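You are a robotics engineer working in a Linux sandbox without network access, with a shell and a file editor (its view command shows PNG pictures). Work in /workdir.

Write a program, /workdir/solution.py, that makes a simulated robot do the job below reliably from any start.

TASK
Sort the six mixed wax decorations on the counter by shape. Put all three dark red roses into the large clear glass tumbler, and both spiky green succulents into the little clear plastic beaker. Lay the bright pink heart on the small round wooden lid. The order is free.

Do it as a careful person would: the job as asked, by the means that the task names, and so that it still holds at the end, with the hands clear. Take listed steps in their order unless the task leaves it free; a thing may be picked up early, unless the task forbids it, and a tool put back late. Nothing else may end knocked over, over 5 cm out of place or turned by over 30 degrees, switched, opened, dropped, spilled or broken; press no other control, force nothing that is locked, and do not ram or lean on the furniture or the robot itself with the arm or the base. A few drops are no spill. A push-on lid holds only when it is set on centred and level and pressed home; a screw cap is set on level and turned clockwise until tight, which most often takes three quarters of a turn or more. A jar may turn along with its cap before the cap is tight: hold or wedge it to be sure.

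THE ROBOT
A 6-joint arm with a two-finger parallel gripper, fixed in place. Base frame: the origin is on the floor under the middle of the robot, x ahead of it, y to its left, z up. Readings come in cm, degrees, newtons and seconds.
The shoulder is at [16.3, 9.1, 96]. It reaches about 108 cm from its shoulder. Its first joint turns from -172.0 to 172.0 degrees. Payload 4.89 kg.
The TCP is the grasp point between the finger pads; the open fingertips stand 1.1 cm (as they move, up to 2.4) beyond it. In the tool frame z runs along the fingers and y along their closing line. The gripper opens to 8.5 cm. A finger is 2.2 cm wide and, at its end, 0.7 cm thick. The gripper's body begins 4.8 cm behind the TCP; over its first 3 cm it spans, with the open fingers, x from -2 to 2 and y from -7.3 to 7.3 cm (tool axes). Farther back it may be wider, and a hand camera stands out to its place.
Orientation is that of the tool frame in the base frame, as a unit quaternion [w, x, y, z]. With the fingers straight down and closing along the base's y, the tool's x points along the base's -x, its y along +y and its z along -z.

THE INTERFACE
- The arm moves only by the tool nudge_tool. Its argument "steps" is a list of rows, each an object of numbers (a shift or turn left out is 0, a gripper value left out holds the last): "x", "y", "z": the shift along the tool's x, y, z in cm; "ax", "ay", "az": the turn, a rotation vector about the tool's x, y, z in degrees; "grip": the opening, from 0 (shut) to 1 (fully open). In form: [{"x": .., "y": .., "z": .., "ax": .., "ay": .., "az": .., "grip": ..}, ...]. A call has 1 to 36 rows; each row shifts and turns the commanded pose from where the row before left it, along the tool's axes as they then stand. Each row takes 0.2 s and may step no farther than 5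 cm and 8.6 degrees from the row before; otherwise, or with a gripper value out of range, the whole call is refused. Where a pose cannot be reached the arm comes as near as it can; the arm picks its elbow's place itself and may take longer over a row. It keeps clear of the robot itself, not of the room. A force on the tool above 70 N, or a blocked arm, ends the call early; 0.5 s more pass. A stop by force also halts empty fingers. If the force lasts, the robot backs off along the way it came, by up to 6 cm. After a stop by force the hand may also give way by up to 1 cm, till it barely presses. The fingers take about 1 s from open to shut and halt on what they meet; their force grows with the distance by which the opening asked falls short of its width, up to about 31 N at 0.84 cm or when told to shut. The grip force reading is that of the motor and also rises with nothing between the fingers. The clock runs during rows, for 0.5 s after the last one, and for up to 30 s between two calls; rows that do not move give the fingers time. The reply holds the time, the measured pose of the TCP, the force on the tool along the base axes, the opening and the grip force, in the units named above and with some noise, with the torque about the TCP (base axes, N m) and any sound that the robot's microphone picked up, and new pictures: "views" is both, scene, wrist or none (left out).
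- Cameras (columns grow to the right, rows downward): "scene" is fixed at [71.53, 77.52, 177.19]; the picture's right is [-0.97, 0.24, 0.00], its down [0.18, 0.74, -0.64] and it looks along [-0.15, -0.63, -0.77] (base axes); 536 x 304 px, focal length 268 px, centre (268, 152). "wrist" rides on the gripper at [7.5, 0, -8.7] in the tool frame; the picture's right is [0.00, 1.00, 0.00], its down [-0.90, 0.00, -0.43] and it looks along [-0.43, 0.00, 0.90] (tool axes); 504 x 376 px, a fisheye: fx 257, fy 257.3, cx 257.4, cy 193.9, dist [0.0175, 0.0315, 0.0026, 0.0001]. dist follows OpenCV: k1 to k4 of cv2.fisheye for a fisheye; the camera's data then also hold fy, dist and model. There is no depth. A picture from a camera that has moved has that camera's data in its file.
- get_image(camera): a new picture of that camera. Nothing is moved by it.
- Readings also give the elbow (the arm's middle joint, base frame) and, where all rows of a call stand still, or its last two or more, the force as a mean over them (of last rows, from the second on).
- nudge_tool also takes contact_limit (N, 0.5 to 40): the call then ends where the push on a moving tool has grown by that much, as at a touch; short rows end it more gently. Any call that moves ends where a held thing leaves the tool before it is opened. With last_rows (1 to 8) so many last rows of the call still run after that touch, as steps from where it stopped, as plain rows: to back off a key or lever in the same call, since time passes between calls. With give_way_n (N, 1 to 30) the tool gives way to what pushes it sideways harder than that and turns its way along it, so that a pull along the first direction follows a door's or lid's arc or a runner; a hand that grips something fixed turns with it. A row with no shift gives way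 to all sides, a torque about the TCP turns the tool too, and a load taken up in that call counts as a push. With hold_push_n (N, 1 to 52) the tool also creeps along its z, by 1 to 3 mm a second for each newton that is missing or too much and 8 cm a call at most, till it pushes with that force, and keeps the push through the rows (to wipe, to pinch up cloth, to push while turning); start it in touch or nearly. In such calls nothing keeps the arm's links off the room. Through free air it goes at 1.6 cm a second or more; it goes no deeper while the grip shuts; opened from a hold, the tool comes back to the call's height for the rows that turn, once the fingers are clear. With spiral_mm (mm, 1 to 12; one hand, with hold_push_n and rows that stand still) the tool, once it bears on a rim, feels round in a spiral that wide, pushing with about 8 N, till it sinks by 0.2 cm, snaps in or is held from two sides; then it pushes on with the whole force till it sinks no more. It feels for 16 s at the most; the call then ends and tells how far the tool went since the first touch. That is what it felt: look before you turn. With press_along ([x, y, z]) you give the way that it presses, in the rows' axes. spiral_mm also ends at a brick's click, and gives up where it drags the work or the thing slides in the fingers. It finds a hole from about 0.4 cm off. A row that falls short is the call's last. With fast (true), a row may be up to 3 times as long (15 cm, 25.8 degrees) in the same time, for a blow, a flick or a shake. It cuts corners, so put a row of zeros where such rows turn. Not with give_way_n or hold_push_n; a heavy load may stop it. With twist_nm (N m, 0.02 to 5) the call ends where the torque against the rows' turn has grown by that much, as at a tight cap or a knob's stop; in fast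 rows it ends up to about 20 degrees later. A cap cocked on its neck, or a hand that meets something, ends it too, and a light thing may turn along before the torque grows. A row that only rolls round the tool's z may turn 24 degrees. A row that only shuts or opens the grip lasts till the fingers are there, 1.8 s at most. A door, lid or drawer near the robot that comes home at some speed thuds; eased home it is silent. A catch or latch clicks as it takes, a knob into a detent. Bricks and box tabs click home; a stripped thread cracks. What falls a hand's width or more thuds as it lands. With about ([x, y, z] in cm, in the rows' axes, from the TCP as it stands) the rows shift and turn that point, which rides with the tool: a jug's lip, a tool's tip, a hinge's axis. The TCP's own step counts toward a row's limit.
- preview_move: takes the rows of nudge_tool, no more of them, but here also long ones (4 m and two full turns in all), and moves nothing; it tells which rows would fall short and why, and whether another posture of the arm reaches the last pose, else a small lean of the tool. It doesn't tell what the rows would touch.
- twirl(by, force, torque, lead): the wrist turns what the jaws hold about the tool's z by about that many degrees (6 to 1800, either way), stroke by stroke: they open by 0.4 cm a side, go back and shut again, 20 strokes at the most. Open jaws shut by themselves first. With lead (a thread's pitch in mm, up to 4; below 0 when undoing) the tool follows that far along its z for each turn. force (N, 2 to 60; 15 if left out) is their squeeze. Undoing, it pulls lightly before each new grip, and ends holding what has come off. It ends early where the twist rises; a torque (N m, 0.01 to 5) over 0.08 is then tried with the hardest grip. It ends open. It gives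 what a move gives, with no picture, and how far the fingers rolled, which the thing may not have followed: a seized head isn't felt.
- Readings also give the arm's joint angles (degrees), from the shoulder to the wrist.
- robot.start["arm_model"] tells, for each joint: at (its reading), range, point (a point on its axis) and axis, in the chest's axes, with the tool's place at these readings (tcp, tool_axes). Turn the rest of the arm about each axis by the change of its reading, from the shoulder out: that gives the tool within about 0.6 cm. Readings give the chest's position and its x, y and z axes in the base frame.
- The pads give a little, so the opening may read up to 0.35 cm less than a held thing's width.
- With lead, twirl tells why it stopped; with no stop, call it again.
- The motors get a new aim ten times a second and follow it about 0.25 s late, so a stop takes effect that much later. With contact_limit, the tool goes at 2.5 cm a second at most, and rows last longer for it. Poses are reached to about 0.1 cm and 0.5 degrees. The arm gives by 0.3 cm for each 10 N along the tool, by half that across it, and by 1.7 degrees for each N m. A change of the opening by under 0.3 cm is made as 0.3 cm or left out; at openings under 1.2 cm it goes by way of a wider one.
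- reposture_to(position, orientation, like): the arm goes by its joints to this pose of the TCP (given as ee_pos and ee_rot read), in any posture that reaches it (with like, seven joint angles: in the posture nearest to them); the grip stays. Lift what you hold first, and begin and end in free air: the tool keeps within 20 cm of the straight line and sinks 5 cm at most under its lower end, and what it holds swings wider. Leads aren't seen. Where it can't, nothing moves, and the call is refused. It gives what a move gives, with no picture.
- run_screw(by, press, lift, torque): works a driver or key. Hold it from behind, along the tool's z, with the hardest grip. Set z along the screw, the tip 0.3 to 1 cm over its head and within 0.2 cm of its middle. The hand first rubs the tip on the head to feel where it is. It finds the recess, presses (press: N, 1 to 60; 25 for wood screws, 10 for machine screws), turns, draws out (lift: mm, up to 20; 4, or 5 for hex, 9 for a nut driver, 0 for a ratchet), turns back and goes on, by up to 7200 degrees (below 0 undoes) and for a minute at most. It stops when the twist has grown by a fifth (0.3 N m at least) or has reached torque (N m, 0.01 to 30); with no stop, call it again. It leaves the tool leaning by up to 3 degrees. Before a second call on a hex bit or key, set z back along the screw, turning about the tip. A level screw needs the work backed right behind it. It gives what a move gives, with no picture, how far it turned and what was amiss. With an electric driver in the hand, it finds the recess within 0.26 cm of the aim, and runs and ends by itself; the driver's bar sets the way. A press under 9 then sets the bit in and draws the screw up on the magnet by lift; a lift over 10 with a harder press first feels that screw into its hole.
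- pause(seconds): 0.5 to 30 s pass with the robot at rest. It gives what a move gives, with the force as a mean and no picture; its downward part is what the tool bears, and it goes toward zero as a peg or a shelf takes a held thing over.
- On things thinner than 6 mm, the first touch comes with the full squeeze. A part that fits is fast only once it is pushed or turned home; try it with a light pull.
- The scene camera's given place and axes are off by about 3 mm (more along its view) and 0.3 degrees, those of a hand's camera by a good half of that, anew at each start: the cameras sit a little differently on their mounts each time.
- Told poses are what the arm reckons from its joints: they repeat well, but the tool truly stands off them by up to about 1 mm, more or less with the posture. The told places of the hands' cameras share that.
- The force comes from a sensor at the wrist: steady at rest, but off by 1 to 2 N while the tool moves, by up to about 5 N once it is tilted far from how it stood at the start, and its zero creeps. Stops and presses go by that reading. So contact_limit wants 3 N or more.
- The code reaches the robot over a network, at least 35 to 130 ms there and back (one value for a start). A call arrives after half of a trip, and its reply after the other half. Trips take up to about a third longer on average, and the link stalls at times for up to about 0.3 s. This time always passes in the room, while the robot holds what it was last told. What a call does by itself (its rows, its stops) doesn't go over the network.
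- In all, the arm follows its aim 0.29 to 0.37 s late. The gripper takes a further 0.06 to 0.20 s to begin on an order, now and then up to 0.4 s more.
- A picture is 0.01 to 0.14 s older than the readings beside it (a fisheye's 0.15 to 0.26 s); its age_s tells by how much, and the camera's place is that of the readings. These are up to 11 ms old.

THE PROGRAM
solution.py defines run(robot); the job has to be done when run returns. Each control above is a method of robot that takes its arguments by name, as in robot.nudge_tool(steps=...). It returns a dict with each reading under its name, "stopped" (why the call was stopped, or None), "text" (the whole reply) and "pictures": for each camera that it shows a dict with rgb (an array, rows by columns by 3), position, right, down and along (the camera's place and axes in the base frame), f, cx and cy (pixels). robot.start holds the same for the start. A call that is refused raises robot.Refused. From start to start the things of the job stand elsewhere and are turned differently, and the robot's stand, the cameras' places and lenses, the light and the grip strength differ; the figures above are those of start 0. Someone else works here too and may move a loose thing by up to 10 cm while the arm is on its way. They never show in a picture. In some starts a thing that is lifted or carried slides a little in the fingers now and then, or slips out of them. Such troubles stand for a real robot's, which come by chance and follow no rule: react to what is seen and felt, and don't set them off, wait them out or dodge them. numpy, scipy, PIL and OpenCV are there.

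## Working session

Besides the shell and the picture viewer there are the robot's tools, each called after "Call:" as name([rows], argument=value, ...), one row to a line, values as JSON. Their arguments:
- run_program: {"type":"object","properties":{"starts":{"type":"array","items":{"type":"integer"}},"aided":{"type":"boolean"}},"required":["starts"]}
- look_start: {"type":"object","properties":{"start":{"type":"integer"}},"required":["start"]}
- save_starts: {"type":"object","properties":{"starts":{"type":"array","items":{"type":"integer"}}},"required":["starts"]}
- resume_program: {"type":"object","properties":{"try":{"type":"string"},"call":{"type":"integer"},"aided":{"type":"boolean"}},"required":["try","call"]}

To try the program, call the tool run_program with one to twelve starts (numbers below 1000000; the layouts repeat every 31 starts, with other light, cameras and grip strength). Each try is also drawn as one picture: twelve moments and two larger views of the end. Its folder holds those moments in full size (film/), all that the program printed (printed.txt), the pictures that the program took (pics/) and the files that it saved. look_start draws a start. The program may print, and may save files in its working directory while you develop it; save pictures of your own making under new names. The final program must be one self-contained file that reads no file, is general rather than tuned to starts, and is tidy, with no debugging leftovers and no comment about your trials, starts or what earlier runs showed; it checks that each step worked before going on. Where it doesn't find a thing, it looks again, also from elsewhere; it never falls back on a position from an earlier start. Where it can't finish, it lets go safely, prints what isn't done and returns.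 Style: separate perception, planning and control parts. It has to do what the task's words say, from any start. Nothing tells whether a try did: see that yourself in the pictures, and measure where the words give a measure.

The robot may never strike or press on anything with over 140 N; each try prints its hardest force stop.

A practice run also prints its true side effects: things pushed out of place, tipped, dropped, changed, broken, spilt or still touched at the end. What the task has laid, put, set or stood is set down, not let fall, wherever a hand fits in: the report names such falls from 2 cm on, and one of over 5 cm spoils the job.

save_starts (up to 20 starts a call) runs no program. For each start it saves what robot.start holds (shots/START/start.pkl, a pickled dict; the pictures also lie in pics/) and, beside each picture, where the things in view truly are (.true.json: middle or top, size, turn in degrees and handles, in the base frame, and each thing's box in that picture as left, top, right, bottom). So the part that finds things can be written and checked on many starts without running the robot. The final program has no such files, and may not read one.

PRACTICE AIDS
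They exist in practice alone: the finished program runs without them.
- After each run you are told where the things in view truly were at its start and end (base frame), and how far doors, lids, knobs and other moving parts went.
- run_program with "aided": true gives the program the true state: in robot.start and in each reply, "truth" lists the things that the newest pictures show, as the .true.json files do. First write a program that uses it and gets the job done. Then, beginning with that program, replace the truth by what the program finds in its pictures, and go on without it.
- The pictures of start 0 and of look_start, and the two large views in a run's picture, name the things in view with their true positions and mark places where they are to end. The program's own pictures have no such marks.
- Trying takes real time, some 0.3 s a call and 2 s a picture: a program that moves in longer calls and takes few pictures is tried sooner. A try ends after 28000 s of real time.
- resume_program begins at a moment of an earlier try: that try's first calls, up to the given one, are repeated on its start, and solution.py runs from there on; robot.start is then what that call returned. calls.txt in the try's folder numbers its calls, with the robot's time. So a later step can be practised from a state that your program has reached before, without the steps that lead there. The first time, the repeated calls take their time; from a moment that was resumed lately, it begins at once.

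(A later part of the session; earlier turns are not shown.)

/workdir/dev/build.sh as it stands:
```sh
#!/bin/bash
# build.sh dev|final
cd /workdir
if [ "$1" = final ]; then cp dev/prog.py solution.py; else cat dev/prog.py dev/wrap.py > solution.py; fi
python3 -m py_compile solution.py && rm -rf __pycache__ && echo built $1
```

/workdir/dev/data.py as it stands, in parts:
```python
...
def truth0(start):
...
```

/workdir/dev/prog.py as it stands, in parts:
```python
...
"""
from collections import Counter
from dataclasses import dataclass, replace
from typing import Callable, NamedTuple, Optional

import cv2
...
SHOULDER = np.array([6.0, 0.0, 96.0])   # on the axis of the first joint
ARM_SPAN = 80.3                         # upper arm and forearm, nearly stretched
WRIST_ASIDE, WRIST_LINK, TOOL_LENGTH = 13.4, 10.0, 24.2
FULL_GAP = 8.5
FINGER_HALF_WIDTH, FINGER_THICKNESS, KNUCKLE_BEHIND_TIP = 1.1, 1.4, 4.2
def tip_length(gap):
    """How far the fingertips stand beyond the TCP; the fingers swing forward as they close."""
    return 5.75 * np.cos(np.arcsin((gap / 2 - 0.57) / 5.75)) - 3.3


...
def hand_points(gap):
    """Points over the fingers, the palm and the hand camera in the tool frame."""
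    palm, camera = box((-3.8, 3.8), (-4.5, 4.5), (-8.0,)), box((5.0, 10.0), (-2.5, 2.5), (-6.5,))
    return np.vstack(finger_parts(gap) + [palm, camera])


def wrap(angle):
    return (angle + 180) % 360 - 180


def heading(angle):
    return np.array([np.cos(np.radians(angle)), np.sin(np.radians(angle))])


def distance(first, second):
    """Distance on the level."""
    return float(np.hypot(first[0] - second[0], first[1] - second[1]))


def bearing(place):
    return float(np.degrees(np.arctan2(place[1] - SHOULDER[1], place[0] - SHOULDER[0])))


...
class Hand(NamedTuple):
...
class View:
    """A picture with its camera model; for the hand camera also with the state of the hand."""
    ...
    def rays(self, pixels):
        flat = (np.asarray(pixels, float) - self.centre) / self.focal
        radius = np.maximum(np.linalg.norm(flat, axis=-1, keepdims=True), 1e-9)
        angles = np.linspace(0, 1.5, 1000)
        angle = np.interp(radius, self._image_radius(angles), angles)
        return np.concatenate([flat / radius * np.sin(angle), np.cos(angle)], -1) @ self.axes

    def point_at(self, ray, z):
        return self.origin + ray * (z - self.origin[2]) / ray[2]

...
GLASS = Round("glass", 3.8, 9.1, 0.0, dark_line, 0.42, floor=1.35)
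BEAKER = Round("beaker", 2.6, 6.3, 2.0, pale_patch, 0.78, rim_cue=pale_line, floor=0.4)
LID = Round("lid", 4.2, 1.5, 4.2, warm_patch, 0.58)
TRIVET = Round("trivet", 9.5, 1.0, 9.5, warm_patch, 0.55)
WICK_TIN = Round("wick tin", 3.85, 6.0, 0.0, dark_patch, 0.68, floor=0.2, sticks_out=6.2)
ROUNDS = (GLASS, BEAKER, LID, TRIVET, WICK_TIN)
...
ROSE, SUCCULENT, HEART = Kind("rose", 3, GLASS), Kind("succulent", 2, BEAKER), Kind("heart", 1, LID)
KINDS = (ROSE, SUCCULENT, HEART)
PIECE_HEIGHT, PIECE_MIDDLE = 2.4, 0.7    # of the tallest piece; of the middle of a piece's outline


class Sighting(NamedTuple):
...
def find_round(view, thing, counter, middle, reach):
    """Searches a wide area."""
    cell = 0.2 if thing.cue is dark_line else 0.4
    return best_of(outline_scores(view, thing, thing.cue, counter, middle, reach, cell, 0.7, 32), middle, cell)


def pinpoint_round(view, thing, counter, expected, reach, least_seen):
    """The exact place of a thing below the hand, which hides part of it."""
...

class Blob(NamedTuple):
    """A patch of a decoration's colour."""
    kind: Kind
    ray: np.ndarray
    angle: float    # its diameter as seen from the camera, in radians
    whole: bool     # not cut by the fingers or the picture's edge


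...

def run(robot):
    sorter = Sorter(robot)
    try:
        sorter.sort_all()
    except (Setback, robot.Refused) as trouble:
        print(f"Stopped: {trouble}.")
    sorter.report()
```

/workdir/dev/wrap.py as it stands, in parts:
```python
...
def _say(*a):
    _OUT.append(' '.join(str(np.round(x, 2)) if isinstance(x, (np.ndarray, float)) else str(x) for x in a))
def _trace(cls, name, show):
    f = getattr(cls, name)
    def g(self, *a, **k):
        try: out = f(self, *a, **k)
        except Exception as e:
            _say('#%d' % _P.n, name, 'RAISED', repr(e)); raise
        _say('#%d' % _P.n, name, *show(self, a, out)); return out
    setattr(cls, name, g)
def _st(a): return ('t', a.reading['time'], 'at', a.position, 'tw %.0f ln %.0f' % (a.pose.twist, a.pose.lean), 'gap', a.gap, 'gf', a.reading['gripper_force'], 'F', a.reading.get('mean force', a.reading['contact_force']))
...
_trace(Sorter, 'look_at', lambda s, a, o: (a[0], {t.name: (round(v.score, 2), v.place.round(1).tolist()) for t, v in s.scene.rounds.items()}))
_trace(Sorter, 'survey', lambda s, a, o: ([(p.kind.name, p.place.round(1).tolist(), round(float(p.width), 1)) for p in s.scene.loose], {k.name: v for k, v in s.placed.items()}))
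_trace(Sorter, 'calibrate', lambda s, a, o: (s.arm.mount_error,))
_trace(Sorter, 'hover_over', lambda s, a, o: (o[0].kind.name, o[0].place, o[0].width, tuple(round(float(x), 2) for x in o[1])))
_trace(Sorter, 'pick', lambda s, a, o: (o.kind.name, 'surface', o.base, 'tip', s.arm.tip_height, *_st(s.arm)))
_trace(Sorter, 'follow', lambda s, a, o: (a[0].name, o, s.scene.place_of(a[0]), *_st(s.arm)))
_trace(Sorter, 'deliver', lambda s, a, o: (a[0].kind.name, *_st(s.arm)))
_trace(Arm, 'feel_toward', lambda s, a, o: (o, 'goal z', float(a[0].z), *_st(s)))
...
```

```bash
cd /workdir; cp dev/prog.py dev/prog_v2.py; python3 - <<'E'
s=open('dev/prog.py').read()
head=s[:s.index('class Blob(NamedTuple):')]
head=head.replace("from collections import Counter\n","from collections import Counter\nfrom contextlib import suppress\n")
head=head.replace("PIECE_HEIGHT, PIECE_MIDDLE = 2.4, 0.7    # of the tallest piece; of the middle of a piece's outline\n",
"""PIECE_HEIGHT = 2.4      # of the tallest piece
PIECE_MIDDLE = 0.7      # height of the middle of a piece's outline
HEART_LIGHTNESS = -0.8  # seen from near, the heart is lighter than this and an upright rose is darker
""")
body='''def is_at(view, thing, counter, place):
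    """Whether a thing that the hand largely hides is at `place`, and not a little aside."""
    there, nearby = (pinpoint_round(view, thing, counter, place, reach, 0.35) for reach in (0.25, 2.5))
    return there.score > max(0.25, 0.85 * nearby.score)


class Blob(NamedTuple):
    """A patch of a decoration's colour."""
    red: bool
    lightness: float    # log brightness against that of the picture
    ray: np.ndarray
    angle: float        # its diameter as seen from the camera, in radians
    whole: bool         # not cut by the fingers or the picture's edge


def find_blobs(view):
    light, warm, green = cv2.split(view.colours)
    daylight = np.percentile(light[view.clear], 70)
    inside = cv2.erode(np.uint8(view.clear), np.ones((3, 3), np.uint8), borderValue=0) > 0
    blobs = []
    for red, mask in ((True, green < -0.6), (False, (green > 0.08) & (1.5 * green + warm > 0.62))):
        count, labels = cv2.connectedComponents(cv2.morphologyEx(np.uint8(mask), cv2.MORPH_CLOSE, np.ones((3, 3))))
        for label in range(1, count):
            rows, columns = np.nonzero(labels == label)
            if len(rows) < 12 or (not red and np.median(warm[rows, columns]) < 0.27):
                continue
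            ray = view.rays(np.c_[columns, rows]).mean(0)
            blobs.append(Blob(red, np.median(light[rows, columns]) - daylight, ray / np.linalg.norm(ray),
                              2 * np.sqrt(len(rows) / np.pi) / view.focal[0], inside[rows, columns].all()))
    return [blob for blob in blobs if blob.ray[2] < -0.3]


def find_trivet(view, counter):
    """The place of the trivet that bears decorations, or None."""
    spots = [view.point_at(blob.ray, counter + TRIVET.height)[:2] for blob in find_blobs(view)]
    sightings = [find_round(view, TRIVET, counter, spot, TRIVET.radius) for spot in spots]
    score, place = max(sightings, key=lambda sighting: sighting.score, default=(0, None))
    return place if score >= TRIVET.sure else None


@dataclass(eq=False)
class Piece:
    kind: Kind
    place: np.ndarray
    base: float         # height of what it lies on
    width: float
    lightness: float
    seen_from: float    # distance of the camera


class Scene:
    """What is known about the things on the counter."""

    def __init__(self, counter):
        self.counter = counter
        self.rounds = {}    # Round -> best Sighting
        self.pieces = []    # those that are not in the glass or the beaker

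    @property
    def loose(self):
        """The pieces that are not yet where they belong."""
        return [piece for piece in self.pieces if not (piece.kind is HEART and self.is_on_lid(piece))]

    def place_of(self, thing):
        """Where a thing is, or None unless it has been recognised for sure."""
        sighting = self.rounds.get(thing)
        return sighting.place if sighting and sighting.score >= thing.sure else None

    def top_of(self, thing):
        return self.counter + thing.height

    def is_over(self, thing, place, margin=0.0):
        centre = self.place_of(thing)
        return centre is not None and distance(place, centre) < thing.radius + margin

    def is_on_lid(self, piece):
        return self.is_over(LID, piece.place, -1.2)

    def shows_at(self, view, blob, thing):
        """Whether a blob lies in a hollow thing, or on a flat one, as far as this view tells."""
        if thing.floor is None:
            return self.is_over(thing, view.point_at(blob.ray, self.top_of(thing) + PIECE_MIDDLE))
        heights = self.counter + np.linspace(thing.floor + PIECE_MIDDLE, thing.height - 1, 6)
        return any(self.is_over(thing, view.point_at(blob.ray, z), -0.3) for z in heights)

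    def pieces_in(self, view):
        """The pieces that a view shows in full, with all red ones taken for roses."""
        pieces = []
        for blob in find_blobs(view):
            if not blob.whole or any(self.shows_at(view, blob, thing) for thing in (GLASS, BEAKER)):
                continue
            base = max((self.top_of(thing) for thing in (TRIVET, LID) if self.shows_at(view, blob, thing)),
                       default=self.counter)
            middle = view.point_at(blob.ray, base + PIECE_MIDDLE)
            away = float(np.linalg.norm(middle - view.origin))
            if 1.4 < blob.angle * away < 4.2:
                pieces.append(Piece(ROSE if blob.red else SUCCULENT, middle[:2], base, blob.angle * away + 0.35,
                                    blob.lightness, away))
        return pieces

    def note_rounds(self, view):
        middle = view.point_at(view.axes[2], self.counter)[:2] / 2 + view.origin[:2] / 2
        for thing in ROUNDS:
            sighting = find_round(view, thing, self.counter, middle, 42)
            if thing not in self.rounds or sighting.score > self.rounds[thing].score:
                self.rounds[thing] = sighting

    def note_pieces(self, view):
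        """Takes in the pieces of a view unless they have been seen from nearer; returns those taken in."""
        pieces = self.pieces_in(view)
        for piece in pieces:
            same = [known for known in self.pieces if distance(known.place, piece.place) < 2.0]
            if all(piece.seen_from < known.seen_from + 3 for known in same):
                self.pieces = [known for known in self.pieces if known not in same] + [piece]
        self._single_out_heart()
        return [piece for piece in pieces if piece in self.pieces]

    def _single_out_heart(self):
        """There is one heart: the red piece on the lid, or else the lightest red piece."""
        red = [piece for piece in self.pieces if piece.kind is not SUCCULENT]
        likely = [piece for piece in red if self.is_on_lid(piece) or piece.lightness > HEART_LIGHTNESS]
        heart = max(likely, key=lambda piece: (self.is_on_lid(piece), piece.lightness), default=None)
        for piece in red:
            piece.kind = HEART if piece is heart else ROSE


def mount_error(scene, first, second):
    """The hand camera's offset in the tool frame, from two views of the pieces with the hand turned between."""
    shifts = [a.place - b.place for a in scene.pieces_in(first) for b in scene.pieces_in(second)
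              if distance(a.place, b.place) < 1.2]
    if len(shifts) < 2:
        return np.zeros(3)
    turned = (first.hand.axes - second.hand.axes)[:2, :2]
    return np.append(np.linalg.solve(turned, np.median(shifts, axis=0)), 0.0)


# ======================================================================================================
# Planning
# ======================================================================================================

TRAVEL_HEIGHT = 15.0    # of the TCP over the counter: the fingers pass over the wicks, the wrist under the shelf
SURVEY_HEIGHT = 28.0
LOOK_HEIGHT = 5.5       # of the fingertips over a piece's base, for the last look at it
PICK_SLACK = 1.0        # by how much the fingers open wider than a piece to take it
LET_GO_SLACK = 0.5      # by how much they open to let it go


@dataclass(frozen=True)
class Pose:
    """A pose of the TCP. With no twist the fingers close across the line from the robot and the camera is on the
    robot's side; lean tips the fingers away from the camera, about their closing line."""
    place: np.ndarray
    z: float
    twist: float = 0.0
    lean: float = 0.0

    @property
    def position(self):
        return np.append(self.place, self.z)

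    @property
    def yaw(self):
        return bearing(self.place) + self.twist

    @property
    def axes(self):
        return Rotation.from_euler("ZY", (self.yaw, 180 - self.lean), degrees=True).as_matrix()

    def toward(self, other, share):
        """The pose that lies this share of the way to another."""
        pairs = zip(vars(self).values(), vars(other).values())
        return Pose(*(mine + share * (theirs - mine) for mine, theirs in pairs))


def in_reach(pose):
    along = pose.axes[:, 2]
    wrist = pose.position - TOOL_LENGTH * along - SHOULDER
    swing = np.degrees(np.arctan2(wrist[1], wrist[0]) - np.arcsin(min(1.0, WRIST_ASIDE / np.hypot(*wrist[:2]))))
    aside = np.append(heading(swing + 90), 0.0)
    link = np.cross(along, aside)
    return np.linalg.norm(wrist - WRIST_LINK * link / np.linalg.norm(link) - WRIST_ASIDE * aside) <= ARM_SPAN


def leaned_to_reach(pose):
    """The pose with no more added lean than the arm needs to get there; None if no lean helps."""
    leaned = (replace(pose, lean=lean) for lean in np.arange(pose.lean, 55, 1.5))
    return next(filter(in_reach, leaned), None)


def tip_drop(gap, lean):
    """How far the lowest corner of the fingertips lies under the TCP."""
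    return tip_length(gap) * np.cos(np.radians(lean)) + FINGER_HALF_WIDTH * abs(np.sin(np.radians(lean)))


@dataclass(frozen=True)
class Descent:
    """A straight way down for the fingertips, around a place."""
    place: np.ndarray
    gap: float
    twist: float
    lean: float
    merit: float = 0.0

    @property
    def across(self):
        """The level direction at right angles to the fingers' closing line."""
        return heading(bearing(self.place) + self.twist)

    def at(self, z):
        """The pose that has the lowest corner of the fingertips at height z."""
        ahead = tip_length(self.gap) * np.sin(np.radians(self.lean)) * self.across
        return Pose(self.place - ahead, z + tip_drop(self.gap, self.lean), self.twist, self.lean)


def places_around(hub, offsets):
    """Places at (outward, leftward) offsets from `hub`, as seen from the robot."""
    return [hub + out * heading(bearing(hub)) + left * heading(bearing(hub) + 90) for out, left in offsets]


def vantage(scene, target, hub):
    """A high pose from which the hand camera sees `target`. It keeps to the robot's side of `hub`, a place on the
    counter's front half, because a shelf overhangs the back."""
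    away = min(max(distance(target, SHOULDER) - 8, 42), distance(hub, SHOULDER) - 6)
    lean = np.degrees(np.arctan2(distance(target, SHOULDER) - away + 9, SURVEY_HEIGHT + 6)) - 15
    return Pose(SHOULDER[:2] + away * heading(bearing(target)), scene.counter + SURVEY_HEIGHT, 0, np.clip(lean, 5, 35))


def obstacles_near(scene, place):
    """(place, radius, top) of everything but the piece at `place` and the thing that it lies in or on."""
    rounds = [(scene.place_of(thing), thing.radius + 0.7, scene.top_of(thing) + thing.sticks_out) for thing in ROUNDS
              if scene.place_of(thing) is not None and not scene.is_over(thing, place)]
    return rounds + [(piece.place, piece.width / 2, piece.base + PIECE_HEIGHT) for piece in scene.pieces
                     if distance(piece.place, place) > 1.5]


def clearance(pose, gap, obstacles):
    """The least room, on the level, between the hand and the obstacles."""
    points = pose.position + hand_points(gap) @ pose.axes.T
    rooms = [np.linalg.norm(points[points[:, 2] < top + 0.3, :2] - place, axis=1) - radius
             for place, radius, top in obstacles]
    return min((room.min() for room in rooms if len(room)), default=np.inf)


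def plan_descent(scene, place, low, high, gap, leans=(0,), shunned=()):
    """The twist and lean with the most room for taking the fingertips from the height `high` down to `low`, or None
    if the place is out of reach. `shunned` holds twists that have failed."""
    obstacles, options = obstacles_near(scene, place), []
    for twist, lean in product(range(-90, 91, 10), leans):
        top = leaned_to_reach(Pose(place, high + tip_length(gap), twist, lean))
        if top is None or leaned_to_reach(replace(top, z=scene.counter + TRAVEL_HEIGHT)) is None:
            continue
        descent = Descent(place, gap, twist, top.lean)
        room = clearance(descent.at(low), gap, obstacles)
        merit = min(room, 1.2) + 2 * min(room - 0.3, 0) - 0.003 * abs(twist) - 0.05 * abs(top.lean)
        merit -= sum(abs(wrap(2 * (twist - failed))) < 70 for failed in shunned)
        options.append(replace(descent, merit=merit))
    return max(options, key=lambda descent: descent.merit, default=None)


def plan_pick(scene, piece, shunned):
    return plan_descent(scene, piece.place, piece.base, piece.base + LOOK_HEIGHT, piece.width + PICK_SLACK,
                        (0, 15, -15), shunned)


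class Stages(NamedTuple):
    """Heights of the fingertips on their way down to a container."""
    clear: float
    last_look: float
    let_go: float


def stages_at(scene, home, lean=0.0):
    """The fingers go into the glass until their knuckles are just over its rim. The beaker is too narrow for them,
    so they stop just over its rim. On the lid, the piece goes down until it is felt to rest."""
    top = scene.top_of(home)
    if home is GLASS:
        return Stages(top + 1.2, top - 0.5, top - KNUCKLE_BEHIND_TIP + 0.3 + np.sin(np.radians(lean)))
    if home is BEAKER:
        return Stages(top + 1.2, top + 0.25, top + 0.25)
    return Stages(top + 3.0, top + 1.2, top - 0.6)


def plan_delivery(scene, home, gap, already_there):
    """The way down to a container, or None; in the glass it shifts from piece to piece to spread them out."""
    stages, wide = stages_at(scene, home), gap + LET_GO_SLACK
    descent = plan_descent(scene, scene.place_of(home), stages.let_go, stages.clear, wide)
    if descent and home is GLASS and descent.lean < 3:
        chord = np.sqrt(max((GLASS.radius - 0.4) ** 2 - (wide / 2 + FINGER_THICKNESS) ** 2, 0))
        aside = max(chord - FINGER_HALF_WIDTH, 0) * (1, -1, 0)[already_there % 3]
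        descent = replace(descent, place=descent.place + aside * descent.across)
    return descent and replace(descent, gap=gap)


def plan_route(scene, start, goal, home):
    """The places to pass so that a piece is not carried over a hollow thing where it does not belong.
    Of two ways round, the one toward the back of the counter is preferred to the one along its edge."""
    hollows = [(scene.place_of(thing), thing.radius) for thing in ROUNDS
               if thing.floor and thing is not home and scene.place_of(thing) is not None]

    def room(*stops):
        way = np.vstack([np.linspace(*leg, 30) for leg in zip((start, *stops), (*stops, goal))])
        return min([np.linalg.norm(way - place, axis=1).min() - radius for place, radius in hollows] + [3.5])

    def merit(stop):
        return room(stop) - 0.1 * (distance(start, stop) + distance(stop, goal)) + 0.03 * distance(stop, SHOULDER)

    stops = [place + (radius + 5) * heading(angle) for place, radius in hollows for angle in range(0, 360, 30)]
    stops = [stop for stop in stops
             if room(stop) > room() + 0.5 and in_reach(Pose(stop, scene.counter + TRAVEL_HEIGHT, 0, 15))]
    return [max(stops, key=merit)] if stops else []


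# ======================================================================================================
# Control
# ======================================================================================================

class Setback(Exception):
    """A step did not work."""


class Blocked(Setback):
    """The arm did not get to a pose."""


class Dropped(Setback):
    """The piece has left the fingers."""


class Arm:
    GAP_STEP = 0.31     # the least change of the opening that the gripper makes
    LEAST_GAP = 1.25    # narrower than any piece
    SQUEEZE = 0.33      # asking this much less than a piece's width holds the wax without crushing it
    FIRM_HOLD = 10.0
    TOUCH = 3.0
    MOST_ROWS = 36

    def __init__(self, robot):
        self.robot = robot
        self.reading = robot.start
        self.asked_gap = self.gap
        self.carrying = False
        self.mount_error = np.zeros(3)

    @property
    def position(self):
        return np.array(self.reading["ee_pos"], float)

    @property
    def axes(self):
        w, x, y, z = self.reading["ee_rot"]
        return Rotation.from_quat((x, y, z, w)).as_matrix()

    @property
    def gap(self):
        return float(self.reading["finger_gap"])

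    @property
    def pose(self):
        (_, closing, along), place = self.axes.T, self.position[:2]
        yaw = np.degrees(np.arctan2(-closing[0], closing[1]))
        lean = np.degrees(np.arctan2(along[:2] @ heading(yaw), -along[2]))
        return Pose(place, self.position[2], wrap(yaw - bearing(place)), lean)

    @property
    def tip_height(self):
        return self.position[2] - tip_drop(self.gap, self.pose.lean)

    def view_of(self, picture):
        return View(picture, Hand(self.position, self.axes, self.gap, self.carrying), self.mount_error)

    def look(self):
        return self.view_of(self.robot.get_image(camera="wrist")["pictures"]["wrist"])

    # ----- moving

    def _rows_to(self, goal, step):
        """Rows of at most `step` cm along a straight line, and a few at rest for the arm to settle."""
        start, position, axes = self.pose, self.position, self.axes
        turn = abs(wrap(goal.yaw - start.yaw)) + abs(goal.twist - start.twist) / 2 + abs(goal.lean - start.lean)
        count = int(max(np.linalg.norm(goal.position - position) / step, turn / 6)) + 1
        rows = []
        for index in range(1, count + 1):
            pose = start.toward(goal, index / count)
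            shift = axes.T @ (pose.position - position)
            rotation = Rotation.from_matrix(axes.T @ pose.axes).as_rotvec(degrees=True)
            rows.append(dict(zip(("x", "y", "z", "ax", "ay", "az"), map(float, (*shift, *rotation)))))
            position, axes = pose.position, pose.axes
        return rows + [{}] * 3

    def _run(self, rows, **options):
        """Runs rows; True if none was cut short."""
        for first in range(0, len(rows), self.MOST_ROWS):
            self.reading = self.robot.nudge_tool(steps=rows[first:first + self.MOST_ROWS], **options)
            stopped = self.reading["stopped"]
            if self.carrying:
                self._keep_hold()
            if stopped:
                return False
        return True

    def move(self, goal, tolerance=0.5):
        """Goes straight to a pose through free air."""
        for _ in range(3):
            finished = self._run(self._rows_to(goal, 4.0))
            error = np.linalg.norm(goal.position - self.position)
            if not finished and np.linalg.norm(self.reading["contact_force"]) > 10:
                raise Blocked("the arm met something on its way")
            if finished and error <= tolerance:
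                return
        if error > 1.0:
            raise Blocked("the arm fell short of a pose")

    def feel_toward(self, goal, step):
        """Goes slowly toward a pose; True if a touch stopped it on the way."""
        return not self._run(self._rows_to(goal, step), contact_limit=self.TOUCH)

    def _move_leaning(self, goal):
        self.move(leaned_to_reach(goal) or goal)

    def rise(self, z):
        """Draws straight up to a height, unless the hand is there already."""
        if self.position[2] < z - 0.5:
            self._move_leaning(replace(self.pose, z=z))

    def travel(self, goal, z):
        """Goes to a pose above the height z, or to that height over a lower pose. The hand climbs and sinks
        at the high end of its way, which is near the robot and clear of the shelf."""
        self.rise(z)
        if self.position[2] > z + 1 >= goal.z:
            self.move(replace(self.pose, z=z))
        if self.position[2] <= z + 1:
            self._move_leaning(replace(goal, z=z))
        if goal.z > z + 1:
            self._move_leaning(goal)

    # ----- gripping

    def set_gap(self, gap):
        self.asked_gap = min(gap, FULL_GAP)
        self.reading = self.robot.nudge_tool(steps=[{"grip": self.asked_gap / FULL_GAP}])

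    def _squeezes(self):
        return self.reading["gripper_force"] > 1.5 and self.gap > self.asked_gap + 0.06

    def _close_a_step(self):
        """False if the fingers are already closer than any piece is wide."""
        if self.asked_gap - self.GAP_STEP < self.LEAST_GAP:
            return False
        self.set_gap(self.asked_gap - self.GAP_STEP)
        return True

    def pinch(self, width):
        """Closes in small steps on a piece of about that width and holds it lightly."""
        self.set_gap(width + self.GAP_STEP)
        while not self._squeezes():
            if not self._close_a_step():
                raise Setback("the fingers closed on nothing")
        width = self.gap
        if width - self.asked_gap < self.SQUEEZE - 0.08 and self.reading["gripper_force"] < self.FIRM_HOLD:
            self.set_gap(self.asked_gap + self.GAP_STEP)
            self.set_gap(width - self.SQUEEZE)
        if not self._squeezes():
            raise Setback("the piece slid out of the pinch")
        self.carrying = True

    def _keep_hold(self):
        """Takes up the slack if the piece has slid to a narrower part; raises if it is gone."""
        if not (self._squeezes() or self._close_a_step() and self._squeezes()):
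            self.carrying = False
            raise Dropped("the piece slipped out of the fingers")

    def release(self, gap):
        self.carrying = False
        self.set_gap(gap)


# ======================================================================================================
# The job
# ======================================================================================================

class Sorter:
    USUAL_COUNTER_HEIGHT = 91.0     # serves until the fingers have felt the true height
    SURVEY = ((0, 0), (0, -24), (0, 24))
    WIDER_SURVEY = ((-14, -16), (14, -14), (14, 14), (0, -40), (-14, 14), (0, 38))
    SPARE_ATTEMPTS = 7              # for each kind of piece

    def __init__(self, robot):
        self.robot = robot
        self.arm = Arm(robot)
        self.scene = Scene(self.USUAL_COUNTER_HEIGHT)
        self.hub = None             # where the pieces lay at first; the searches are laid out around it
        self.stowed = Counter()     # pieces that have gone into the glass or the beaker
        self.attempts = Counter()
        self.failed_twists = {kind: [] for kind in KINDS}
        self.drop_sites = []
        self.last_pick = None

    @property
    def travel_z(self):
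        return self.scene.counter + TRAVEL_HEIGHT

    def travel(self, goal):
        self.arm.travel(goal, self.travel_z)

    # ----- looking

    def first_views(self):
        """The pictures of the start, then new ones with the hand turned where it is."""
        pictures, start = self.robot.start["pictures"], self.arm.pose
        yield self.arm.view_of(pictures["wrist"])
        yield View(pictures["scene"])
        for twist in (0, -60, 60):
            with suppress(Blocked):
                self.arm.move(replace(start, twist=twist, lean=25))
            yield self.arm.look()
            yield View(self.robot.get_image(camera="scene")["pictures"]["scene"])

    def find_hub(self):
        for view in self.first_views():
            place = find_trivet(view, self.scene.counter)
            if place is not None:
                return place
        raise Setback("the decorations were not found")

    def look_from(self, pose):
        with suppress(Blocked):
            self.travel(pose)
        return self.arm.look()

    def look_at(self, target):
        """A high view toward `target`; the round things in it are noted."""
        view = self.look_from(vantage(self.scene, target, self.hub))
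        self.scene.note_rounds(view)
        return view

    def look_round(self, place, twist):
        """Two low views of a place, from its left and its right."""
        place = SHOULDER[:2] + min(distance(place, SHOULDER), 80) * heading(bearing(place))
        return [self.look_from(Pose(place, self.travel_z, side * twist)) for side in (1, -1)]

    def search(self, thing, first=()):
        """Looks from one place after another until a round thing is recognised."""
        targets = [*first, *places_around(self.hub, self.WIDER_SURVEY + self.SURVEY)]
        tried = []
        while self.scene.place_of(thing) is None and targets:
            hint = self.scene.rounds.get(thing)
            promising = hint and hint.score > 0.8 * thing.sure and all(distance(hint.place, t) > 5 for t in tried)
            tried.append(hint.place if promising else targets.pop(0))
            self.look_at(tried[-1])

    def further_views(self):
        """Views for finding a missing piece: first where one was lost, then all over the counter."""
        for site in self.drop_sites[:2]:
            yield self.look_at(site)
            yield from self.look_round(site, 90)
        if self.scene.place_of(LID) is not None:
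            yield from self.look_round(self.scene.place_of(LID), 30)
        for target in places_around(self.hub, self.WIDER_SURVEY):
            yield self.look_at(target)

    def is_all_accounted_for(self):
        found = self.stowed + Counter(piece.kind for piece in self.scene.pieces)
        return all(found[kind] >= kind.count for kind in KINDS)

    def survey(self):
        """Finds everything anew, looking farther afield while any piece is unaccounted for."""
        self.arm.rise(self.travel_z)
        self.arm.set_gap(FULL_GAP)
        self.scene = Scene(self.scene.counter)
        views = [self.look_at(target) for target in places_around(self.hub, self.SURVEY)]
        for kind in KINDS:
            self.search(kind.home)
        for view in views:
            self.scene.note_pieces(view)
        more = self.further_views()
        while not self.is_all_accounted_for() and (view := next(more, None)):
            self.scene.note_pieces(view)

    def calibrate(self):
        views = self.look_round(self.hub, 45)
        self.arm.mount_error = mount_error(self.scene, *views)
        for view in views:
            view.origin -= view.hand.axes @ self.arm.mount_error
            self.scene.note_pieces(view)

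    # ----- picking up

    def next_piece(self):
        """The piece with the most room around it. Roses wait for the heart, which a toppled rose would resemble,
        and small roses go first, as there is room to set them aside in the glass."""
        waiting = [piece for piece in self.scene.loose if self.scene.place_of(piece.kind.home) is not None
                   and self.attempts[piece.kind] < piece.kind.count + self.SPARE_ATTEMPTS]
        if any(piece.kind is HEART for piece in waiting):
            waiting = [piece for piece in waiting if piece.kind is not ROSE]

        def merit(piece):
            descent = plan_pick(self.scene, piece, self.failed_twists[piece.kind])
            return descent.merit - 0.6 * piece.width * (piece.kind is ROSE) if descent else -np.inf
        return max(waiting, key=merit, default=None)

    def hover_over(self, piece):
        """Brings the open fingers low over a piece; returns the piece as seen from there, and the way down to it."""
        for _ in range(3):
            descent = plan_pick(self.scene, piece, self.failed_twists[piece.kind])
            if descent is None:
                raise Setback(f"a {piece.kind.name} lies out of reach")
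            pose = descent.at(piece.base + LOOK_HEIGHT)
            self.travel(pose)
            self.arm.set_gap(descent.gap)
            if self.arm.feel_toward(pose, 1.0):
                self.failed_twists[piece.kind].append(descent.twist)
                raise Setback(f"the hand met something over a {piece.kind.name}")
            self.scene.pieces.remove(piece)
            seen = [new for new in self.scene.note_pieces(self.arm.look())
                    if distance(new.place, piece.place) < 2.0 and new in self.scene.loose]
            if not seen:
                raise Setback(f"a {piece.kind.name} is no longer where it was")
            expected, piece = piece, seen[0]
            if distance(piece.place, expected.place) < 0.8 and piece.width < expected.width + 0.3:
                return piece, replace(descent, place=piece.place, gap=self.arm.gap)
        raise Setback(f"a {piece.kind.name} could not be pinpointed")

    def pick(self, piece):
        """Takes a piece at its foot, where it is widest: the fingertips first feel for the surface."""
        piece, descent = self.hover_over(piece)
        self.arm.move(descent.at(piece.base + LOOK_HEIGHT), tolerance=0.15)
        touched = (self.arm.feel_toward(descent.at(piece.base + 0.4), 0.25)
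                   or self.arm.feel_toward(descent.at(piece.base - 1.2), 0.1))
        surface = self.arm.tip_height
        try:
            if not touched or surface > piece.base + 0.45:
                raise Setback(f"the fingertips did not reach the surface beside a {piece.kind.name}")
            self.arm.move(replace(descent, gap=piece.width).at(surface + 0.08), tolerance=0.07)
            self.arm.pinch(piece.width)
        except Setback:
            self.failed_twists[piece.kind].append(descent.twist)
            self.arm.release(descent.gap)
            raise
        if self.last_pick is None and self.scene.is_over(TRIVET, piece.place, -2.5):
            self.scene.counter = surface - TRIVET.height
        self.last_pick = descent.at(surface)
        self.failed_twists[piece.kind].clear()
        self.scene.pieces.remove(piece)
        return piece

    # ----- putting down

    def carry(self, goal, home):
        for stop in plan_route(self.scene, self.arm.pose.place, goal.place, home):
            self.travel(Pose(stop, self.travel_z))
        self.travel(goal)

    def plan_delivery(self, kind):
        if self.scene.place_of(kind.home) is None:
            raise Setback(f"the {kind.home.name} was not found")
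        descent = plan_delivery(self.scene, kind.home, self.arm.gap, self.stowed[kind])
        if descent is None:
            raise Setback(f"the {kind.home.name} is out of reach")
        return descent

    def find_below(self, home):
        """Notes the exact place of a container; True if it is below the hand, False if it has been moved."""
        expected = self.scene.place_of(home)
        score, place = pinpoint_round(self.arm.look(), home, self.scene.counter, expected, 12, 0.6)
        if score < 0.5:
            del self.scene.rounds[home]
            self.search(home, places_around(expected, ((0, 0), (-8, 10), (-8, -10))))
            return False
        self.scene.rounds[home] = Sighting(1.0, place)
        return distance(place, expected) < 1.5

    def lower(self, descent, home):
        """Lowers the piece in stages, with a look at the container after each; False if it is not to be let go."""
        stages = stages_at(self.scene, home, descent.lean)

        def is_still_there():
            return is_at(self.arm.look(), home, self.scene.counter, self.scene.place_of(home))

        if self.arm.feel_toward(descent.at(stages.clear), 1.0) or not is_still_there():
            return False
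        self.arm.move(descent.at(stages.clear), tolerance=0.12)
        self.arm.feel_toward(descent.at(stages.last_look), 0.25)
        if self.arm.tip_height > stages.last_look + 0.8 or not is_still_there():
            return False
        if home is GLASS:
            self.arm.feel_toward(descent.at(stages.let_go), 0.25)
        elif home is LID:
            if not self.arm.feel_toward(descent.at(stages.let_go), 0.1):
                return False
            self.arm.move(replace(self.arm.pose, z=self.arm.position[2] + 0.08))
        return True

    def draw_back(self, descent, home):
        self.arm.move(descent.at(max(stages_at(self.scene, home).clear, self.arm.tip_height)))
        self.arm.rise(self.travel_z)

    def deliver(self, kind):
        """Brings the piece in the fingers to where it belongs, following the container if that has been moved."""
        home = kind.home
        for _ in range(6):
            self.carry(self.plan_delivery(kind).at(stages_at(self.scene, home).clear), home)
            if not self.find_below(home):
                continue
            descent = self.plan_delivery(kind)
            arrived = self.lower(descent, home)
            if arrived:
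                self.arm.release(self.arm.gap + LET_GO_SLACK * (2 if home is LID else 1))
            self.draw_back(descent, home)
            if arrived:
                return self.confirm_delivery(kind)
        raise Setback(f"a {kind.name} could not be brought to the {home.name}")

    def confirm_delivery(self, kind):
        view = self.arm.look()
        self.scene.note_pieces(view)
        if not any(blob.red is (kind is not SUCCULENT) and self.scene.shows_at(view, blob, kind.home)
                   for blob in find_blobs(view)):
            raise Dropped(f"the {kind.name} is not seen at the {kind.home.name}")

    def put_back(self):
        """Sets the piece in the fingers down where it came from, or else right below the hand."""
        with suppress(Setback):
            self.carry(self.last_pick, None)
        with suppress(Setback):
            if self.arm.carrying:
                self.arm.feel_toward(replace(self.arm.pose, z=self.scene.counter + 1.5), 0.2)
        self.arm.release(self.arm.gap + PICK_SLACK)

    # ----- the whole

    def sort_piece(self, piece):
        """True if the piece has been brought to where it belongs."""
        kind = piece.kind
        self.attempts[kind] += 1
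        try:
            kind = self.pick(piece).kind
            self.deliver(kind)
        except Setback as setback:
            print(f"Setback: {setback}.")
            if isinstance(setback, Dropped):
                self.drop_sites.insert(0, self.arm.pose.place)
            if self.arm.carrying:
                self.put_back()
            return False
        self.stowed[kind] += kind.home is not LID
        return True

    def sort_all(self):
        """Surveys the counter anew after each setback, and once more when all seems to be done."""
        self.hub = self.find_hub()
        self.survey()
        self.calibrate()
        while piece := self.next_piece():
            if not self.sort_piece(piece) or not self.next_piece():
                self.survey()

    def stand_clear(self):
        if self.arm.carrying:
            self.put_back()
        self.arm.rise(self.travel_z)

    def report(self):
        loose = Counter(piece.kind for piece in self.scene.loose)
        done = self.stowed + Counter(piece.kind for piece in self.scene.pieces) - loose
        left = {kind: max(kind.count - done[kind], loose[kind]) for kind in KINDS}
        for kind in KINDS:
            if left[kind]:
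                print(f"Not done: {left[kind]} of {kind.count} {kind.name}(s) not known to be at the {kind.home.name}.")
        if not any(left.values()):
            print("All six decorations are sorted.")


def run(robot):
    sorter = Sorter(robot)
    for step in (sorter.sort_all, sorter.stand_clear):
        try:
            step()
        except (Setback, robot.Refused) as trouble:
            print(f"Stopped: {trouble}.")
    sorter.report()
'''
head=head.replace("from dataclasses import dataclass, replace\n","from dataclasses import dataclass, replace\nfrom itertools import product\n")
open('dev/prog.py','w').write(head+body)

w=open('dev/wrap.py').read()
w=w.replace("""_trace(Sorter, 'survey', lambda s, a, o: ([(p.kind.name, p.place.round(1).tolist(), round(float(p.width), 1)) for p in s.scene.loose], {k.name: v for k, v in s.placed.items()}))""",
"""_trace(Sorter, 'survey', lambda s, a, o: ([(p.kind.name[:3], p.place.round(1).tolist(), round(float(p.width), 1), round(float(p.lightness), 2)) for p in s.scene.pieces], {k.name: v for k, v in s.stowed.items()}))""")
w=w.replace("tuple(round(float(x), 2) for x in o[1])))","'merit', float(o[1].merit), 'light', float(o[0].lightness)))")
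w=w.replace("(o.kind.name, 'surface', o.base, 'tip'","(o.kind.name, 'counter', float(s.scene.counter), 'tip'")
w=w.replace("_trace(Sorter, 'follow',","_trace(Sorter, 'lower', lambda s, a, o: (a[1].name, o, 'tip', s.arm.tip_height))\n_trace(Sorter, 'find_below',")
w=w.replace("(a[0].kind.name, *_st(s.arm)))","(a[0].name, *_st(s.arm)))")
w=w.replace("def run(robot):\n    global _P","""_pr = plan_route
def plan_route(*a):
    o = _pr(*a)
    if o: _say('#%d' % _P.n, 'route', a[1], o[0], a[2])
    return o
def run(robot):
    global _P""")
open('dev/wrap.py','w').write(w)
E
dev/build.sh dev; awk 'length>120' dev/prog.py; python3 -m pyflakes dev/prog.py 2>&1 | head
cat > dev/t12.py <<'E'
import sys,numpy as np,time
sys.path.insert(0,'/workdir/dev'); import prog,data
from prog import *
N={'candle glass':GLASS,'plastic beaker':BEAKER,'wooden candle lid':LID,'wick tin':WICK_TIN,'number two cork trivet':TRIVET}
K={'wax rose':ROSE,'wax heart':HEART,'wax succulent':SUCCULENT}
worst=0
for st in range(31):
    sc=Scene(91.)
    for t in data.truth0(st).values():
        if t['name'] in N: sc.rounds[N[t['name']]]=Sighting(1,np.array(t['centre'][:2]))
        if t['name'] in K: sc.pieces.append(Piece(K[t['name']],np.array(t['centre'][:2]),92.,t['size'][0],0,20))
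    t0=time.time(); out=[]
    for p in sc.pieces:
        d=plan_pick(sc,p,[]); h=p.kind.home
        if sc.place_of(h) is None: continue
        e=plan_delivery(sc,h,p.width,0); r=plan_route(sc,p.place,e.place,h)
        out.append('%s %d/%d%s'%(p.kind.name[0],d.twist,d.lean,'' if d.merit>0.5 else '!%.1f'%d.merit)+('>%d/%d'%(e.twist,e.lean) if e.twist or e.lean else '')+(' via%s'%r[0].round().astype(int).tolist() if r else ''))
        # row limits
        class R: start=dict(finger_gap=8.5)
        a=Arm(R); poses=[d.at(97),Pose(d.place,106,d.twist,d.lean)]+[Pose(x,106) for x in r]+[e.at(103),vantage(sc,p.place+(0,24),p.place),Pose(p.place,106,90),Pose(e.place,106,-90),Pose(p.place,106,90)]
        for u,v in zip(poses,poses[1:]):
            q=Rotation.from_matrix(u.axes).as_quat(); a.reading=dict(ee_pos=u.position,ee_rot=[q[3],*q[:3]])
            worst=max(worst,max(np.linalg.norm([x.get(k,0) for k in('ax','ay','az')]) for x in a._rows_to(v,4)))
    if st%3==1 or st in(5,17,21): print(st,'; '.join(out),round(time.time()-t0,1))
print('worst turn',worst)
E
python3 dev/t12.py
```

```text
built dev
python3.13: No module named pyflakes
1 r 0/0; r 40/0; r -20/0; s 20/0; s 20/0; h 80/0 0.2
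4 r -50/0; r 0/0; r 0/0; s 0/0; s 40/0; h 0/0 0.2
5 r 0/0; r 10/0; r 0/0; s 0/0; s 0/0; h 0/0>0/4 0.2
7 r 0/0; r 0/0; r 10/0; s 0/0; s 0/0; h 10/0 0.2
10 r 0/0 via[78, -4]; r 0/0 via[92, 0]; r 10/0 via[92, 0]; s 10/0; s 0/0; h 0/0 0.2
13 r 0/0; r 30/0 via[60, 9]; r 10/0 via[60, 9]; s 0/0; s 10/0; h 0/0 0.2
16 r 0/0; r 10/0; r 0/0; s 10/0 via[60, 0]; s 0/0 via[76, -4]; h 0/0 0.2
17 r 0/0; r -30/0; r 70/0; s 0/0; s 0/0; h 0/0>0/9 0.2
19 r 0/0; r 0/0 via[73, 15]; r 0/0 via[73, 15]; s 0/0; s 0/0; h 40/0 0.2
21 r 0/0; r 50/0; r 0/0; s 50/0 via[39, -53]; s 0/0; h 0/0 0.2
22 r 0/0; r -40/0; r 20/0; s 30/0; s -50/0; h -50/0 0.2
25 r 0/0; r 0/0 via[57, -2]; r -10/0 via[71, 1]; s 0/0; s 0/0; h -10/0 0.2
28 r 10/0; r 30/0 via[85, 13]; r 0/0 via[85, 13]; s 0/0; s 0/0; h 0/0>0/10 0.3
worst turn 6.280077893923866
```

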